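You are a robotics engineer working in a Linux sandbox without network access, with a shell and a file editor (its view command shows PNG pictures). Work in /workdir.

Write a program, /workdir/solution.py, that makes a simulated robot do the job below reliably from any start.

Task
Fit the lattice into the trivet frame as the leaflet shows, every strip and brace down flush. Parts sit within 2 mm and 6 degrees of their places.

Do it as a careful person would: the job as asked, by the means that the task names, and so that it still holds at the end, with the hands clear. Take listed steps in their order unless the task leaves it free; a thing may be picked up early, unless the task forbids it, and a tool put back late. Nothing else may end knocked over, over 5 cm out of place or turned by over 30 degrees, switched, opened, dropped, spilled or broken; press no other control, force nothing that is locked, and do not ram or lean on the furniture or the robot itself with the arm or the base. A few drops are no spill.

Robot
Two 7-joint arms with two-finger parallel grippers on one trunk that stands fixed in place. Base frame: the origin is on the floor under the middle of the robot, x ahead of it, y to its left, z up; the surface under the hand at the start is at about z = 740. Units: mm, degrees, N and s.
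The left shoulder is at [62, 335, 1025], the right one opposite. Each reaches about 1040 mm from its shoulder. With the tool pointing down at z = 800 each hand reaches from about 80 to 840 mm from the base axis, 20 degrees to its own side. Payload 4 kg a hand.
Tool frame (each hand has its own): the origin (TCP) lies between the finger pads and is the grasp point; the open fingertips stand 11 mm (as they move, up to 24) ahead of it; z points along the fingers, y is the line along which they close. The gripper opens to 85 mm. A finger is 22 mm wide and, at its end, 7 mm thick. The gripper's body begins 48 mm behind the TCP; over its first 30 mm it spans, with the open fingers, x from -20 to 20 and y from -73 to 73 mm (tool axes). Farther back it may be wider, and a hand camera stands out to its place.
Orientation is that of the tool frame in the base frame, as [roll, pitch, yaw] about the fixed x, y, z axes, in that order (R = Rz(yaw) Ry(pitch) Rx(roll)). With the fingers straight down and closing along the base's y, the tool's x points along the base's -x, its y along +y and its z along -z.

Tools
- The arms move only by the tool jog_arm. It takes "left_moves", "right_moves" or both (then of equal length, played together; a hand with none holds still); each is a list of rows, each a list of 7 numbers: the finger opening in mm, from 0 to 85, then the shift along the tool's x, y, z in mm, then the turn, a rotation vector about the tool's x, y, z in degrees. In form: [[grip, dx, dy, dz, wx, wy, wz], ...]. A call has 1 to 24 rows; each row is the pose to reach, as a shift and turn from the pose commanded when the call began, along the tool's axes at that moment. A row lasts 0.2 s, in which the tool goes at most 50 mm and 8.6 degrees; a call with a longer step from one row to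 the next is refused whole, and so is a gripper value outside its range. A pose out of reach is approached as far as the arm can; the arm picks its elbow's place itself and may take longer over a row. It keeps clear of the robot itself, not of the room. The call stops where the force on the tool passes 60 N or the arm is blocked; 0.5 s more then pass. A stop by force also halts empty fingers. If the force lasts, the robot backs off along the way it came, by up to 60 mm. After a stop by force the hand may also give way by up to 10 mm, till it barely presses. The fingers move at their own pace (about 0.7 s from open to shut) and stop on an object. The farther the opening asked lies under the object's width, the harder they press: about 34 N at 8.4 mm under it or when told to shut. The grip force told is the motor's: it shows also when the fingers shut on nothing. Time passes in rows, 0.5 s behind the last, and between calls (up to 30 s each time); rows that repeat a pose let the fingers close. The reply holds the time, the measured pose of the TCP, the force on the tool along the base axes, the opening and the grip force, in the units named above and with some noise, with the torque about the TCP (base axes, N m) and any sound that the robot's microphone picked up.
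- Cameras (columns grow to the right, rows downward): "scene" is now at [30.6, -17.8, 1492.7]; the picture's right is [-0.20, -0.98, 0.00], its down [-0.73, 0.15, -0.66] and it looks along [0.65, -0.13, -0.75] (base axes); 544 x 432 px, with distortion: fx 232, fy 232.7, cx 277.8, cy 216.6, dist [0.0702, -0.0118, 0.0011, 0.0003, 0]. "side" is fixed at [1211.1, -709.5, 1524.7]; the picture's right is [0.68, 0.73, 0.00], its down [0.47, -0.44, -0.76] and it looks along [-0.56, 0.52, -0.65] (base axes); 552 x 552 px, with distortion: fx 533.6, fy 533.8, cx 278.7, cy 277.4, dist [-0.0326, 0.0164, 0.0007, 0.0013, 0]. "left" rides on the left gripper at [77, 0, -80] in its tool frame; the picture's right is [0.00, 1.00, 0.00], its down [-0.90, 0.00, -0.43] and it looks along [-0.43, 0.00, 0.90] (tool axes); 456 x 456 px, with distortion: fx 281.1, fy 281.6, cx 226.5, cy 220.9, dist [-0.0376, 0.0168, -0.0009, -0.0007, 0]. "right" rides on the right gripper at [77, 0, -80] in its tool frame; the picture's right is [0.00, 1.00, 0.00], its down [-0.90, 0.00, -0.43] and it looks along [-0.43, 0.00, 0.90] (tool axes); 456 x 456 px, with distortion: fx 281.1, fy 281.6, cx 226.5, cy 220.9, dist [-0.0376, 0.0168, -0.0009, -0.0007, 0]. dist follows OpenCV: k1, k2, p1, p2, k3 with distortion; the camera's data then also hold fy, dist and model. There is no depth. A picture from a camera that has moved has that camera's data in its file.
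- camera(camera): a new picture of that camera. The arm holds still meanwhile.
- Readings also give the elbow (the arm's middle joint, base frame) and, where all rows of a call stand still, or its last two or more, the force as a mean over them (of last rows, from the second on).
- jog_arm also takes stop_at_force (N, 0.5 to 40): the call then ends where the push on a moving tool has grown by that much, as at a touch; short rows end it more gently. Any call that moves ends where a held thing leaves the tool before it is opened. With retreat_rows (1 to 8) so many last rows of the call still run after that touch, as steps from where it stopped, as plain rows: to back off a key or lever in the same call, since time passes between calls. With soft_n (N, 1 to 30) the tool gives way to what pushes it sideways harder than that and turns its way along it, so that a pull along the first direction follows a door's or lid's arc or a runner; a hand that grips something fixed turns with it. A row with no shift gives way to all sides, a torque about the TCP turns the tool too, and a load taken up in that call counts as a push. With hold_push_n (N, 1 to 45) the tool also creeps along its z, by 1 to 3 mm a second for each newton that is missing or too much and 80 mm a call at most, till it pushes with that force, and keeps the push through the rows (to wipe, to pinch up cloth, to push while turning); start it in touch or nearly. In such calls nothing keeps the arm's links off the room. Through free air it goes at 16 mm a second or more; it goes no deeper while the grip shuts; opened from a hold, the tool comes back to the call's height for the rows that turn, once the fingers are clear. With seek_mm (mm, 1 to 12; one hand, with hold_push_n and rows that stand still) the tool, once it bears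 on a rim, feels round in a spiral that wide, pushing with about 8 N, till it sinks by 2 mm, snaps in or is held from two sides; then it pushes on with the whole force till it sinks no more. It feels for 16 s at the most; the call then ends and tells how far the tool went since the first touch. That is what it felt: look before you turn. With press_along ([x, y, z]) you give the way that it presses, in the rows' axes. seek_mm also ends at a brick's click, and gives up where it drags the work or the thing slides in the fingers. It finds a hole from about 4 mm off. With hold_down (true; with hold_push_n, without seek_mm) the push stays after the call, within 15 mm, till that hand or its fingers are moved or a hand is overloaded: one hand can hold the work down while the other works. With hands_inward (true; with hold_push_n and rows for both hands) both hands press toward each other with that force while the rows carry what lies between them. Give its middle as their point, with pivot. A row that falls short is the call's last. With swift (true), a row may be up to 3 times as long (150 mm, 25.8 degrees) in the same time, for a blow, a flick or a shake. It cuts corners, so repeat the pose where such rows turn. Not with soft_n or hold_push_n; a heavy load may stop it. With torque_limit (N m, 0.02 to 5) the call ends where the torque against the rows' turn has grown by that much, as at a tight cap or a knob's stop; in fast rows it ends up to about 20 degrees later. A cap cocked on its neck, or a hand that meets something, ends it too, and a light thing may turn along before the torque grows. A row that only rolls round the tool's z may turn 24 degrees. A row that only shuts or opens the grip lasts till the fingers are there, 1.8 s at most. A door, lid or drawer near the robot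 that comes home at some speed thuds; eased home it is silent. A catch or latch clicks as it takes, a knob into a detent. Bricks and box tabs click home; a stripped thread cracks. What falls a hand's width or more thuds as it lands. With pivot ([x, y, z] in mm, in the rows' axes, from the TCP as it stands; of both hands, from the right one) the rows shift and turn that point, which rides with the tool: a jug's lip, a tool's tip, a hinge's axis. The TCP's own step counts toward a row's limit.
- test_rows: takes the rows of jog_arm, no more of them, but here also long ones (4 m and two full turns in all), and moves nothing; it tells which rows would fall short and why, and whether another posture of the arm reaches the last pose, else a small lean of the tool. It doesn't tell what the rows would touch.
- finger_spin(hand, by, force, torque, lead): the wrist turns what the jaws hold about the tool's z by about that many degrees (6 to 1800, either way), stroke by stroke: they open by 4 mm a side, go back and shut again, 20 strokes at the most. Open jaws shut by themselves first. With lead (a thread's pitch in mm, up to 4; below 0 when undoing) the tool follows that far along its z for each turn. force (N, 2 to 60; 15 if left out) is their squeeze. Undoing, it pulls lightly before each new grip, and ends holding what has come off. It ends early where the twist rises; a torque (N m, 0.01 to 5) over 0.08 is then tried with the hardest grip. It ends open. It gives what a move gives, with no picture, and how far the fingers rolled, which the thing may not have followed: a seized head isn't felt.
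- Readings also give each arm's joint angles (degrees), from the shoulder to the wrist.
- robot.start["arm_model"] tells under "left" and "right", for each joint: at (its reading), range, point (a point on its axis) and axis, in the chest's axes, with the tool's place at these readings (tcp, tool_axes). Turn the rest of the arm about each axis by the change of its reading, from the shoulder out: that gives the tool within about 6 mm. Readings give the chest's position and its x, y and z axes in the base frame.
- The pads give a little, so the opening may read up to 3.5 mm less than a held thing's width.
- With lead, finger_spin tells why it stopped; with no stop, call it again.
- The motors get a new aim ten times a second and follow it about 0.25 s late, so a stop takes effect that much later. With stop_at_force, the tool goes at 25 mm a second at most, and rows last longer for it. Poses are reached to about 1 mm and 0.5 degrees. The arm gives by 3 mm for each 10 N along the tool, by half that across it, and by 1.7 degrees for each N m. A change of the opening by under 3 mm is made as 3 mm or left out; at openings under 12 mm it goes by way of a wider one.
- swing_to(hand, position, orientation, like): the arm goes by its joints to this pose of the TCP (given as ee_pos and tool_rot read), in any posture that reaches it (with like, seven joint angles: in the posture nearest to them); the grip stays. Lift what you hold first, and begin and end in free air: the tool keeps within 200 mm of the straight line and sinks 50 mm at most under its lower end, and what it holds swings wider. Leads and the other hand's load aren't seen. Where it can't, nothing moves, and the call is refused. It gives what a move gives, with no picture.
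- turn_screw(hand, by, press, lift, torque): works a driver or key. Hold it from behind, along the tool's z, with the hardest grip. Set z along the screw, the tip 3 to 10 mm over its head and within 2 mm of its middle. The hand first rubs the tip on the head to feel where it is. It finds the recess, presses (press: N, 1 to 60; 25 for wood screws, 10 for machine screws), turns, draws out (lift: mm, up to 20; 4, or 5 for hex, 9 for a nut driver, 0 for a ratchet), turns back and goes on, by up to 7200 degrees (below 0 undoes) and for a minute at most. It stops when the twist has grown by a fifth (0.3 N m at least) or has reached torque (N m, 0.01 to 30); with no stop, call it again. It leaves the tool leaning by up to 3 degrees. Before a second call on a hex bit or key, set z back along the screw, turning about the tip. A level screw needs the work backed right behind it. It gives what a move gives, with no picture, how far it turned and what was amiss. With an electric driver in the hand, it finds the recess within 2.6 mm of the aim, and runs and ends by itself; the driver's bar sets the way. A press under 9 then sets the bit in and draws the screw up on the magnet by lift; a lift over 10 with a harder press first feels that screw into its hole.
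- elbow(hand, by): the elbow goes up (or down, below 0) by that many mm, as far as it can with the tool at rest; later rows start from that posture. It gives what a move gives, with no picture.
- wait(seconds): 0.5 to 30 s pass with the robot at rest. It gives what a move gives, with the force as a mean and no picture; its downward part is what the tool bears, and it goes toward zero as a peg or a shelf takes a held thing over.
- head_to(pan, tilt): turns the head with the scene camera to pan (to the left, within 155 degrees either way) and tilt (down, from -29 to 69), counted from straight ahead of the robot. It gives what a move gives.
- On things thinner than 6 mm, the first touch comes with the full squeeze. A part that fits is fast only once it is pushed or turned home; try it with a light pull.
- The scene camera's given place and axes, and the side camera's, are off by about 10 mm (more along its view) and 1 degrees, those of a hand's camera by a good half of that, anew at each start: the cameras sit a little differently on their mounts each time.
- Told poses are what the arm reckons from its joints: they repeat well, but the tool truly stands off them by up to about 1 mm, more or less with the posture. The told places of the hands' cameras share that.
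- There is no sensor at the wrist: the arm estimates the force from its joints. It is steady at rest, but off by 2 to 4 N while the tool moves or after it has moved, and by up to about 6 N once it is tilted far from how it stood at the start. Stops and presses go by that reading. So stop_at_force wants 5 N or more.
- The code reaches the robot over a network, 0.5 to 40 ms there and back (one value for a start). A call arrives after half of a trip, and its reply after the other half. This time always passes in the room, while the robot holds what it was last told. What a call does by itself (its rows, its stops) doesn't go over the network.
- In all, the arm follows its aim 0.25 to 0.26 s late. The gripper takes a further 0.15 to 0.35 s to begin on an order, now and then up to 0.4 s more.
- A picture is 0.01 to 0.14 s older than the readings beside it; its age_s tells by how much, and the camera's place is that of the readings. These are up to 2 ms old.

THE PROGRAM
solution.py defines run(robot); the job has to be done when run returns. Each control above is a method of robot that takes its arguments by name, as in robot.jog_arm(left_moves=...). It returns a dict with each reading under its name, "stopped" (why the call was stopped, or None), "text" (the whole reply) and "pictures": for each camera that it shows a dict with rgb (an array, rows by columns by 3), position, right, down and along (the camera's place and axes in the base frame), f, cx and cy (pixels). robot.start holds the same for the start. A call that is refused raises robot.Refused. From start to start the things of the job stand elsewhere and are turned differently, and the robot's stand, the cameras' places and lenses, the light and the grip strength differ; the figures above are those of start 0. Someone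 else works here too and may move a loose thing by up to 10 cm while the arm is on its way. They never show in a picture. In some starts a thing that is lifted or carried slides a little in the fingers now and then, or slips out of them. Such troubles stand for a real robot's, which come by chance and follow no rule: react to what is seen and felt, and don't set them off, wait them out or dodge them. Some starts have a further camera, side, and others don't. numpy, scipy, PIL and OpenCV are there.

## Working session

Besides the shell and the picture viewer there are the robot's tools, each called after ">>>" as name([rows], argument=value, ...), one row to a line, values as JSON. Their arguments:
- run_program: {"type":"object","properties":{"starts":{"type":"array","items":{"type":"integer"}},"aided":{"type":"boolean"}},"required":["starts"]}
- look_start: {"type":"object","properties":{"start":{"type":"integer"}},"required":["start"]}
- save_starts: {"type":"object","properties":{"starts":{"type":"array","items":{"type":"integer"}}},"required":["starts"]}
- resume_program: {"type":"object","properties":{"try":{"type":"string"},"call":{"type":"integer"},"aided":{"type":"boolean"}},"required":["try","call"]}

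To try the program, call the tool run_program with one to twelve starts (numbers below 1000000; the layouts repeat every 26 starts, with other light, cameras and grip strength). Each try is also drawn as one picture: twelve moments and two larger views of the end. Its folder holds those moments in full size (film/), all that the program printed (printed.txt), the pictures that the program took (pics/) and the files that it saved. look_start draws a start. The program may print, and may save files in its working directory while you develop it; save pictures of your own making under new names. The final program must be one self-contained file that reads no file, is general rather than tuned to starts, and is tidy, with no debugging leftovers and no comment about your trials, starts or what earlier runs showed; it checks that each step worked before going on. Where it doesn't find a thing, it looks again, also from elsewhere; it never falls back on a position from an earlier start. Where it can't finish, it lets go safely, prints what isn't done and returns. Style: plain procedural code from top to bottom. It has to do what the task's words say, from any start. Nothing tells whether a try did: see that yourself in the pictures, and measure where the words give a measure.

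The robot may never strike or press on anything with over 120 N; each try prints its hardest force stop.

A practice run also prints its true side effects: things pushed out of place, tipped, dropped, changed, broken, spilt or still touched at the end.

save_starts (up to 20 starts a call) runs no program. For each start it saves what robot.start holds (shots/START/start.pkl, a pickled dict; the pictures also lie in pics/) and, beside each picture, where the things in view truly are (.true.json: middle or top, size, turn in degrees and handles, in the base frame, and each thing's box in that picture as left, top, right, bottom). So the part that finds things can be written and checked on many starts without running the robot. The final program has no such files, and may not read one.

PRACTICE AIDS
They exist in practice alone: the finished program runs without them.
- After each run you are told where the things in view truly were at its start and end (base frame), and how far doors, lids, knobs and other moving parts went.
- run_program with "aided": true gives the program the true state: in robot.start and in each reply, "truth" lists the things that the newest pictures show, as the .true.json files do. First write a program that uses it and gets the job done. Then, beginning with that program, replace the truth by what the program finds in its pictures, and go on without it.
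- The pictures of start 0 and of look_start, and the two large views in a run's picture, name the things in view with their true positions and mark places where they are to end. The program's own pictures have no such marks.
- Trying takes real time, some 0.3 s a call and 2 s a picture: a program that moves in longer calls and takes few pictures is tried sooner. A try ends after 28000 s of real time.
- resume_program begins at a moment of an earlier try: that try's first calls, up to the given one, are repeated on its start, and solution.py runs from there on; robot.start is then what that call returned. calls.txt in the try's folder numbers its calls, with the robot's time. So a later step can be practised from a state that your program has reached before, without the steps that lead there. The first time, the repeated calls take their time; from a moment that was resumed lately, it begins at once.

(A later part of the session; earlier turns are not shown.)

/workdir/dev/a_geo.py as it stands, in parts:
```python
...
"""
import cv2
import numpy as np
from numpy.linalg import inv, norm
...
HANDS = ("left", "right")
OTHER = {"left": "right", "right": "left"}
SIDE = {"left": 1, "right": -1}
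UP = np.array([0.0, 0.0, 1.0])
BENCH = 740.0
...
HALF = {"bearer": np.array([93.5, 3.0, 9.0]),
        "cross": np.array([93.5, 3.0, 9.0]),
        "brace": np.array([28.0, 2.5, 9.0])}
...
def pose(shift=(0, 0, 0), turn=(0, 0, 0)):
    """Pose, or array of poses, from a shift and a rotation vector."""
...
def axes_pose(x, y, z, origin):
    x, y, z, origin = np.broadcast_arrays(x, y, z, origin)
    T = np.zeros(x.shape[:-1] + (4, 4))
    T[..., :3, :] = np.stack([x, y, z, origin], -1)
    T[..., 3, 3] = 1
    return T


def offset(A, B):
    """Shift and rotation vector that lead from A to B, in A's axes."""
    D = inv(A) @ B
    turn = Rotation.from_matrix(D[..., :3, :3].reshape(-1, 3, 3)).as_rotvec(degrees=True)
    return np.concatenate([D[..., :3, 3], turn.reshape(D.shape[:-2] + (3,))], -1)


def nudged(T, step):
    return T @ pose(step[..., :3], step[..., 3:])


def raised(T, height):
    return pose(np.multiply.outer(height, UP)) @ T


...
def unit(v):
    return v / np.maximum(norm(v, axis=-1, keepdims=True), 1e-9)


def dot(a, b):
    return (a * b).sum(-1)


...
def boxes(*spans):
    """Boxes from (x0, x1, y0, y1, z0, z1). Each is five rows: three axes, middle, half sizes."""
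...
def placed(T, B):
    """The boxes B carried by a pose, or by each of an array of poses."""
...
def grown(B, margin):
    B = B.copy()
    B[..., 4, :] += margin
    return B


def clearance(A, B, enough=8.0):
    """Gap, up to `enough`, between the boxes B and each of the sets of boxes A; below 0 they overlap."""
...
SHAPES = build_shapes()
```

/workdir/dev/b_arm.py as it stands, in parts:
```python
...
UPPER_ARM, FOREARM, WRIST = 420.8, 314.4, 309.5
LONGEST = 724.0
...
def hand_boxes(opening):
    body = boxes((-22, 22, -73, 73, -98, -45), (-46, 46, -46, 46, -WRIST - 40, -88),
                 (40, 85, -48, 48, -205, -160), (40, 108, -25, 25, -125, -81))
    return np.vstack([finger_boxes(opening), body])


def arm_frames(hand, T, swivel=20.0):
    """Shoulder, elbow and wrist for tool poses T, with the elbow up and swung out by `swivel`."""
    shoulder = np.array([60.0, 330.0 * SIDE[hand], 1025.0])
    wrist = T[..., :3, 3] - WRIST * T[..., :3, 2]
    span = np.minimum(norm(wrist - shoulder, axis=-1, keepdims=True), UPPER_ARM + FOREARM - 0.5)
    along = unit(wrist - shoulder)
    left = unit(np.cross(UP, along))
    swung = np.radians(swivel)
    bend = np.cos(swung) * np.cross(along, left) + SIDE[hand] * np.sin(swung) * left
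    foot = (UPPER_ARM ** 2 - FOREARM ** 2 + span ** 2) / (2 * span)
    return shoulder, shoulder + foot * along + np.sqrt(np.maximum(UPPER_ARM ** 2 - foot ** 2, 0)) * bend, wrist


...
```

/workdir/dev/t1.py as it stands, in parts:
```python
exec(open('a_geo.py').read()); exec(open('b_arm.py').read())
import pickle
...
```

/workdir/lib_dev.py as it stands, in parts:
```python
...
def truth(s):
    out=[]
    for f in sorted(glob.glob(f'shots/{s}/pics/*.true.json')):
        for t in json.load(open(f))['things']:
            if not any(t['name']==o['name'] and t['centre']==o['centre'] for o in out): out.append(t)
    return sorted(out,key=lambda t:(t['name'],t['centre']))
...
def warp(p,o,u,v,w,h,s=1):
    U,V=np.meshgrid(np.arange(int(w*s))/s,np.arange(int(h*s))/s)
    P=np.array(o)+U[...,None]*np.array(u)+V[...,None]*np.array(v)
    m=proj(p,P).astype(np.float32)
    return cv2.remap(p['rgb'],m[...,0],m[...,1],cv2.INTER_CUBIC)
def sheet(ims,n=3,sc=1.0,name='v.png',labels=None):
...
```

```bash
cd /workdir/dev; python3 - <<'E'
s=open('b_arm.py').read()
s=s[:s.index('def arm_frames')]
s+='''def tool_pose(job, hand):
    turn = Rotation.from_euler("xyz", job.read[hand + "_tool_rot"], degrees=True)
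    return pose(job.read[hand + "_ee_pos"], turn.as_rotvec(degrees=True))


def arm_points(job, hand, T, swivel=None):
    """Shoulder, elbow and wrist for tool poses T, with the elbow up and swung out by `swivel`."""
    shoulder = job.shoulder[hand]
    wrist = T[..., :3, 3] - WRIST * T[..., :3, 2]
    span = np.minimum(norm(wrist - shoulder, axis=-1, keepdims=True), UPPER_ARM + FOREARM - 0.5)
    along = unit(wrist - shoulder)
    left = unit(np.cross(UP, along))
    swung = np.radians(job.swivel[hand] if swivel is None else swivel)
    bend = np.cos(swung) * np.cross(along, left) + SIDE[hand] * np.sin(swung) * left
    foot = (UPPER_ARM ** 2 - FOREARM ** 2 + span ** 2) / (2 * span)
    return shoulder, shoulder + foot * along + np.sqrt(np.maximum(UPPER_ARM ** 2 - foot ** 2, 0)) * bend, wrist


def posture(job, hand, T):
    """Shoulder-to-wrist distance and the three wrist angles that tool poses T ask for."""
    shoulder, elbow, wrist = arm_points(job, hand, T)
    forearm, z = unit(wrist - elbow), T[..., :3, 2]
    elbow_axis = unit(np.cross(elbow - shoulder, forearm))
    wrist_axis = unit(np.cross(forearm, z))
    roll = np.arctan2(dot(np.cross(elbow_axis, wrist_axis), forearm), dot(elbow_axis, wrist_axis))
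    bend = np.arccos(np.clip(dot(forearm, z), -1, 1))
    twist = np.arctan2(dot(wrist_axis, -T[..., :3, 0]), dot(wrist_axis, -T[..., :3, 1]))
    return norm(wrist - shoulder, axis=-1), np.degrees(roll), np.degrees(bend), np.degrees(twist)


def room_in_joints(job, hand, T):
    """How far the arm stays from its limits and its stretched postures; below 0 T is not to be used."""
    span, roll, bend, twist = posture(job, hand, T)
    return np.min([LONGEST - span, (span - 330) / 3, 110 - np.abs(roll), bend - 20, 108 - bend, 155 - np.abs(twist)], 0)


def arm_boxes(job, hand, T, opening):
    """Boxes round the hand, the forearm and what the hand holds, for an array of tool poses."""
    carried = hand_boxes(opening)
    if job.held[hand]:
        carried = np.vstack([carried, part_box(job.held[hand])])
    _, elbow, wrist = arm_points(job, hand, T)
    z = unit(wrist - elbow)
    y = unit(np.cross(UP, z))
    forearm = placed(axes_pose(np.cross(y, z), y, z, elbow), boxes((-50, 50, -50, 50, -50, FOREARM + 40)))
    return np.concatenate([placed(T, carried), forearm], -3)


def part_box(part):
    return placed(part.pose, boxes(np.outer(HALF[part.kind], (-1, 1))))


def surroundings(job, hand, but=()):
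    """Boxes of all that `hand` must not touch, leaving out the parts in `but`."""
    other = OTHER[hand]
    B = [boxes((-500, 1500, -1500, 1500, 0, job.bench)),
         grown(arm_boxes(job, other, tool_pose(job, other), job.opening[other]), 12)]
    if job.leaflet is not None:
        B.append(grown(placed(job.leaflet, SHAPES["leaflet"]["solid"]), 14))
    return np.vstack(B + [small_things(job, but)])


def small_things(job, but=()):
    B = [placed(board.pose, SHAPES[board.kind]["solid"]) for board in job.boards]
    B += [part_box(part) for part in job.loose if not any(part is skip for skip in but)]
    if job.frame is not None:
        B.append(placed(job.frame, SHAPES["frame"]["solid"]))
        B += [part_box(Thing(kind=slot.kind, pose=job.frame @ slot.pose)) for slot in job.slots if slot.filled]
    return np.vstack(B + [boxes()])


# ---------------------------------------------------------------- moving

class Trouble(Exception):
    """A step did not work out; the text says which."""


def take_readings(job, reply):
    job.read.update({name: value for name, value in reply.items() if name != "pictures"})
    swivels = np.arange(-60.0, 90.0, 2.0)
    for hand in HANDS:
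        elbows = arm_points(job, hand, tool_pose(job, hand), swivels[:, None])[1]
        job.swivel[hand] = swivels[norm(elbows - job.read[hand + "_elbow"], axis=1).argmin()]


def jog(job, hand, poses, **options):
    """Leads the tool through the poses, one row each. Returns why it was stopped, if it was."""
    poses = list(poses)
    start = tool_pose(job, hand)
    while poses:
        some, poses = poses[:24], poses[24:]
        rows = [[float(job.opening[hand])] + row for row in offset(start, np.array(some)).tolist()]
        try:
            reply = job.robot.jog_arm(**{hand + "_moves": rows}, **options)
        except job.robot.Refused as refusal:
            raise Trouble(f"the {hand} arm refused a move: {refusal}")
        take_readings(job, reply)
        if reply["stopped"]:
            return reply["stopped"]
        start = some[-1]
    return None


def line(A, B, step=30.0, turn=6.0):
    """Poses from just after A to B, at most `step` and `turn` apart."""
    way = offset(A, B)
    count = int(max(norm(way[:3]) / step, norm(way[3:]) / turn)) + 1
    return list(nudged(A, np.outer(np.arange(1, count + 1) / count, way)))


def slide(job, hand, goal, step=30.0, **options):
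    """Straight move to `goal` that ends at rest."""
    return jog(job, hand, line(tool_pose(job, hand), goal, step) + [goal], **options)


def set_opening(job, hand, opening):
    job.opening[hand] = opening
    jog(job, hand, [tool_pose(job, hand)] * 2)
    return job.read[hand + "_grip_width"]


def from_stance(stance):
    """Tool poses from rows of x, y, z, lean (a level rotation vector) and heading."""
    none = np.zeros(stance.shape[:-1] + (1,))
    lean = pose(stance[..., :3], np.concatenate([stance[..., 3:5], none], -1))
    return lean @ pose(turn=np.concatenate([none, none, stance[..., 5:]], -1)) @ pose(turn=(180, 0, 0))


def to_stance(T):
    lean = unit(np.cross(-UP, T[:3, 2])) * np.degrees(np.arccos(np.clip(-T[2, 2], -1, 1)))
    x = pose(turn=-lean)[:3, :3] @ T[:3, 0]
    return np.r_[T[:3, 3], lean[:2], np.degrees(np.arctan2(x[1], x[0]))]


def route(stances):
    """Tool poses, a row's length apart, along straight legs between stances."""
    legs = []
    for a, b in zip(stances, stances[1:]):
        count = int(max(norm(b[:3] - a[:3]) / 32, norm(b[3:] - a[3:]) / 7)) + 1
        legs.append(a + np.outer(np.arange(1, count + 1) / count, b - a))
    return from_stance(np.vstack(legs))


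def plan_route(job, hand, goal):
    """The shortest found way to `goal` that keeps within the joints' ranges and clear of everything."""
    start = tool_pose(job, hand)
    ends = np.array([start, goal])
    opening = max(job.opening[hand], job.read[hand + "_grip_width"])
    things = surroundings(job, hand)
    least_gap = min(10.0, clearance(arm_boxes(job, hand, ends, opening), things, 12.0).min() - 1)
    least_room = min(0.0, room_in_joints(job, hand, ends).min()) - 4
    a, b = to_stance(start), to_stance(goal)
    headings = b[5] + 360 * np.array([-1, 0, 1])
    choices = []
    for heading in headings[np.abs(headings - a[5]) < 380]:
        end = np.r_[b[:5], heading]
        choices.append([a, end])
        for trial in range(150):
            detour = np.r_[job.random.normal(0, (70, 70, 60)), 0, 0, 0] * (0.3 + trial / 100) + (0, 0, 30, 0, 0, 0)
            shares = ((0.5,), (0.15, 0.85), (0.0, 1.0))[trial % 3]
            vias = [a + share * (end - a) + detour for share in shares]
            for via in vias:
                via[3:5] *= job.random.choice((1.0, 0.5, 0.0))
            choices.append([a, *vias, end])
    choices.sort(key=lambda stances: norm(np.diff(stances, axis=0) * (1, 1, 1, 3, 3, 2), axis=1).sum())
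    for stances in choices:
        poses = route(stances)
        twist = posture(job, hand, np.concatenate([[start], poses]))[3]
        if room_in_joints(job, hand, poses).min() < least_room or np.abs(np.diff(twist)).max() > 40:
            continue
        if clearance(arm_boxes(job, hand, poses, opening), things, 12.0).min() >= least_gap:
            return poses
    return None


def travel(job, hand, goal):
    poses = plan_route(job, hand, goal)
    if poses is None:
        raise Trouble(f"no clear way for the {hand} hand")
    stopped = jog(job, hand, list(poses) + [goal])
    miss = offset(goal, tool_pose(job, hand))
    if stopped or norm(miss[:3]) > 6 or norm(miss[3:]) > 3:
        raise Trouble(f"the {hand} hand did not arrive: {stopped}")
'''
open('b_arm.py','w').write(s)
s=open('a_geo.py').read()
s=s.replace("import cv2\n","from types import SimpleNamespace as Thing\n\nimport cv2\n")
open('a_geo.py','w').write(s)
E
cat > dbg.py <<'E'


import pickle, time
np.set_printoptions(suppress=True, linewidth=200, precision=2)
_LOG = open('log.txt', 'w')
_N = [0]
def log(*a):
    print(*a, file=_LOG, flush=True)
def keep(p):
    with open('views.pkl', 'ab') as f:
        pickle.dump(p, f)
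    _N[0] += 1
    return _N[0] - 1
E
cat > x1.py <<'E'
def new_job(robot):
    job = Thing(robot=robot, read={}, swivel={}, frame=None, leaflet=None, boards=[], loose=[], slots=[], bench=BENCH,
                held={h: None for h in HANDS}, opening={h: 85.0 for h in HANDS}, random=np.random.default_rng(0),
                shoulder={h: np.array([60.0, 330.0 * SIDE[h], 1025.0]) for h in HANDS})
    take_readings(job, robot.start)
    return job
def snap(job,h,tag=''):
    p=dict(job.robot.camera(camera=h)['pictures'][h]); p['hand']=h; p['tag']=tag; p['state']=dict(job.read); keep(p)
def run(robot):
    job=new_job(robot)
    for h in HANDS:
        T=tool_pose(job,h); slide(job,h,raised(T,max(0,1060-T[2,3])))
    for h in HANDS:
        travel(job,h,from_stance(np.array([560,SIDE[h]*260,1060,0,0,180.])))
    for h in HANDS:
        for y,hd in ((260,180),(230,SIDE[h]*90),(150,0),(260,-SIDE[h]*90)):
            T=from_stance(np.array([600,SIDE[h]*y,1060,0,0,hd]))
            log(h,y,hd,room_in_joints(job,h,T),np.array(posture(job,h,T)))
            travel(job,h,T); snap(job,h,'over'); log(job.read[h+'_joint angles'],job.swivel[h])
E
cat a_geo.py b_arm.py dbg.py x1.py > ../solution.py; cat >> ../lib_dev.py <<'E'
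def views(run):
    import os
    out=[]; f=open(glob.glob(f'/workdir/runs/{run}')[-1]+'/views.pkl','rb')
    while True:
        try: out.append(pickle.load(f))
        except EOFError: return out
E
```

```text
(no output)
```

>>> run_program(starts=[4,14])

```text
start 4: the program crashed; ended at 2 s after 2 calls; force stops 0; side effects: none; picture: runs/006_start4/film.png
truly, at the start (base frame, mm): trivet frame middle [746.0, -3.0, 754.0], turned 163.0 degrees; bearer strip middle [755.0, -295.0, 760.0], turned 90.0 degrees; cross strip middle [623.0, -295.0, 760.0], turned 90.0 degrees; bearer strip middle [711.0, -295.0, 760.0], turned 90.0 degrees; cross strip middle [599.0, -360.0, 760.0], turned -93.0 degrees; bearer strip middle [667.0, -295.0, 760.0], turned 90.0 degrees; cross strip middle [535.0, -295.0, 760.0], turned 90.0 degrees; cherry brace middle [735.0, 192.0, 760.0], turned 90.0 degrees; cherry brace middle [682.0, 238.0, 760.0], turned 101.0 degrees; cherry brace middle [778.0, 234.0, 742.0], turned -90.0 degrees; cherry brace middle [552.0, 131.0, 749.0], turned 102.0 degrees; cherry brace middle [611.0, 304.0, 760.0], turned 82.0 degrees; cherry brace middle [690.0, 321.0, 760.0], turned -35.0 degrees; cherry brace middle [606.0, 208.0, 760.0], turned -65.0 degrees; cherry brace middle [699.0, 144.0, 760.0], turned -174.0 degrees; trivet leaflet middle [390.0, -15.0, 873.0], turned 89.0 degrees
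truly, at the end (base frame, mm): trivet frame middle [746.0, -3.0, 754.0], turned 163.0 degrees; bearer strip middle [755.0, -295.0, 760.0], turned 90.0 degrees; cross strip middle [623.0, -295.0, 760.0], turned 90.0 degrees; bearer strip middle [711.0, -295.0, 760.0], turned 90.0 degrees; cross strip middle [599.0, -360.0, 760.0], turned -93.0 degrees; bearer strip middle [667.0, -295.0, 760.0], turned 90.0 degrees; cross strip middle [535.0, -295.0, 760.0], turned 90.0 degrees; cherry brace middle [735.0, 192.0, 760.0], turned 90.0 degrees; cherry brace middle [682.0, 238.0, 760.0], turned 101.0 degrees; cherry brace middle [778.0, 234.0, 742.0], turned -90.0 degrees; cherry brace middle [552.0, 131.0, 749.0], turned 102.0 degrees; cherry brace middle [611.0, 304.0, 760.0], turned 82.0 degrees; cherry brace middle [690.0, 321.0, 760.0], turned -35.0 degrees; cherry brace middle [606.0, 208.0, 760.0], turned -65.0 degrees; cherry brace middle [699.0, 144.0, 760.0], turned -174.0 degrees; trivet leaflet middle [390.0, -15.0, 873.0], turned 89.0 degrees
Traceback (most recent call last):
  File "solution.py", line 465, in run
    travel(job,h,from_stance(np.array([560,SIDE[h]*260,1060,0,0,180.])))
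    ~~~~~~^^^^^^^^^^^^^^^^^^^^^^^^^^^^^^^^^^^^^^^^^^^^^^^^^^^^^^^^^^^^^^
  File "solution.py", line 434, in travel
    raise Trouble(f"no clear way for the {hand} hand")
<run_path>.Trouble: no clear way for the left hand

start 14: the program ran to its end; ended at 39 s after 22 calls; force stops 0; side effects: none; picture: runs/006_start14/film.png
truly, at the start (base frame, mm): trivet frame middle [564.0, 7.0, 754.0], turned -2.0 degrees; bearer strip middle [495.0, 295.0, 760.0], turned -90.0 degrees; cross strip middle [735.0, 353.0, 760.0], turned -92.0 degrees; bearer strip middle [539.0, 295.0, 760.0], turned -90.0 degrees; cross strip middle [671.0, 295.0, 760.0], turned -90.0 degrees; bearer strip middle [597.0, 234.0, 760.0], turned -82.0 degrees; cross strip middle [715.0, 295.0, 760.0], turned -90.0 degrees; cherry brace middle [547.0, -220.0, 760.0], turned -100.0 degrees; cherry brace middle [579.0, -334.0, 760.0], turned 3.0 degrees; cherry brace middle [466.0, -318.0, 755.0], turned 11.0 degrees; cherry brace middle [708.0, -182.0, 742.0], turned -92.0 degrees; cherry brace middle [514.0, -268.0, 760.0], turned 92.0 degrees; cherry brace middle [602.0, -249.0, 760.0], turned 161.0 degrees; cherry brace middle [464.0, -205.0, 742.0], turned -119.0 degrees; cherry brace middle [665.0, -288.0, 760.0], turned -90.0 degrees; strip board middle [605.0, 295.0, 748.0], turned -90.0 degrees
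truly, at the end (base frame, mm): trivet frame middle [564.0, 7.0, 754.0], turned -2.0 degrees; bearer strip middle [495.0, 295.0, 760.0], turned -90.0 degrees; cross strip middle [735.0, 353.0, 760.0], turned -92.0 degrees; bearer strip middle [539.0, 295.0, 760.0], turned -90.0 degrees; cross strip middle [671.0, 295.0, 760.0], turned -90.0 degrees; bearer strip middle [597.0, 234.0, 760.0], turned -82.0 degrees; cross strip middle [715.0, 295.0, 760.0], turned -90.0 degrees; cherry brace middle [547.0, -220.0, 760.0], turned -100.0 degrees; cherry brace middle [579.0, -334.0, 760.0], turned 3.0 degrees; cherry brace middle [466.0, -318.0, 755.0], turned 11.0 degrees; cherry brace middle [708.0, -182.0, 742.0], turned -92.0 degrees; cherry brace middle [514.0, -268.0, 760.0], turned 92.0 degrees; cherry brace middle [602.0, -249.0, 760.0], turned 161.0 degrees; cherry brace middle [464.0, -205.0, 742.0], turned -119.0 degrees; cherry brace middle [665.0, -288.0, 760.0], turned -90.0 degrees; brace board middle [590.0, -240.0, 748.0], turned -90.0 degrees
```

```bash
cd /workdir; python3 -c "
from lib_dev import *
ims=[]
for s in (0,9,20,18):
    T=truth(s); L=[t for t in T if 'leaflet' in t['name']]
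    if not L: continue
    L=L[0]; a=np.radians(L['yaw']); u=np.array([np.cos(a),np.sin(a),0]); n=np.array([u[1],-u[0],0])
    c=np.array(L['centre']); bot=c+n*96; bot[2]=740
    t=np.radians(28); up=-n*np.sin(t)+np.array([0,0,np.cos(t)])
    im=warp(start(s)['pictures']['side'],bot+up*320-u*230,u,-up,460,340,1.4)
    for x in range(-200,201,50): cv2.line(im,(int((x+230)*1.4),0),(int((x+230)*1.4),500),(0,0,255),1)
    for y in range(0,301,50): cv2.line(im,(0,int((320-y)*1.4)),(700,int((320-y)*1.4)),(0,0,255),1)
    ims.append(im)
V=views('006_start14')
sheet(ims,3,1,'v.png')
sheet([p['rgb'] for p in V],4,.8,'v2.png')
"; cat runs/006_start14/log.txt; cd dev; cat > t2.py <<'E'
for f in ('a_geo','b_arm'): exec(open(f+'.py').read())
exec(open('x1.py').read())
import pickle
np.set_printoptions(suppress=True,linewidth=200,precision=1)
job=new_job(Thing(start=pickle.load(open('../shots/4/start.pkl','rb'))))
T=tool_pose(job,'left'); G=from_stance(np.array([560,260,1060,0,0,180.]))
print(to_stance(T),to_stance(G),posture(job,'left',T),posture(job,'left',G),job.swivel)
for k in (-1,0,1):
    b=to_stance(G); b[5]+=360*k
    P=route([to_stance(T),b]); print(posture(job,'left',P)[3][::3],room_in_joints(job,'left',P).min())
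E
python3 t2.py
```

```text
left 260 180 -0.4813149007457014 [644.34  26.64  92.68 155.48]
[-13.0, 40.0, -47.0, 57.0, 28.1, 92.9, 155.2] 34.0
left 230 90 14.33841666653936 [ 648.29   28.34   93.66 -118.24]
[15.9, 33.8, 11.3, 57.2, -6.1, 89.3, -96.5] -6.0
left 150 0 16.09371813385617 [665.34  -5.13  91.91 -15.49]
[14.9, 37.5, -7.7, 51.0, 4.5, 91.7, -21.0] 8.0
left 260 -90 19.149296786163646 [644.34   6.76  88.85  78.18]
[-5.0, 35.8, -26.3, 57.0, 14.9, 90.2, 73.3] 20.0
right 260 180 3.3782411404657466 [ 644.34  -33.04   94.89 -151.62]
[-16.2, 42.9, -57.5, 57.1, 35.2, 95.2, 150.8] 44.0
right 230 -90 11.430198778305197 [648.29 -36.32  96.57 122.85]
[11.0, 34.0, 1.5, 56.7, -0.9, 89.4, -99.7] 0.0
right 150 0 16.225641600312798 [665.34  -0.    91.77  18.43]
[10.4, 38.7, -18.9, 50.2, 11.6, 92.7, -24.8] 16.0
right 260 90 18.369325767571425 [644.34 -13.47  89.63 -73.81]
[-9.5, 37.6, -37.1, 57.0, 21.6, 91.3, 69.2] 28.0
[ 313.7  568.9 1056.7   -0.    -0.  -180. ] [ 560.  260. 1060.    0.   -0.  180.] (np.float64(487.7031269122641), np.float64(-1.0087824199045388e-14), np.float64(75.76305456053058), np.float64(-136.72091458311363)) (np.float64(611.2121153903937), np.float64(1.002591334872006e-14), np.float64(84.52623027372775), np.float64(172.03038960567864)) {'left': np.float64(0.0), 'right': np.float64(16.0)}
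[-141.7 -156.4 -169.4 -179.8  172. ] -24.833914211201005
[-144.9 -169.4  166.1  141.6  117.1   92.8   68.6   44.5   20.6   -3.2  -26.8  -50.3  -73.6  -96.8 -119.8 -142.6 -165.4  172. ] -24.55309989261906
[-144.3 -167.2  169.9  147.1  124.2  101.3   78.5   55.7   32.8   10.1  -12.7  -35.4  -58.1  -80.8 -103.4 -126.  -148.6 -171.1  166.4  144.   121.6   99.2   76.9   54.6   32.4   10.2  -12.   -34.1
  -56.2  -78.2 -100.2 -122.2 -144.2 -166.1  172. ] -24.321770344083916
```

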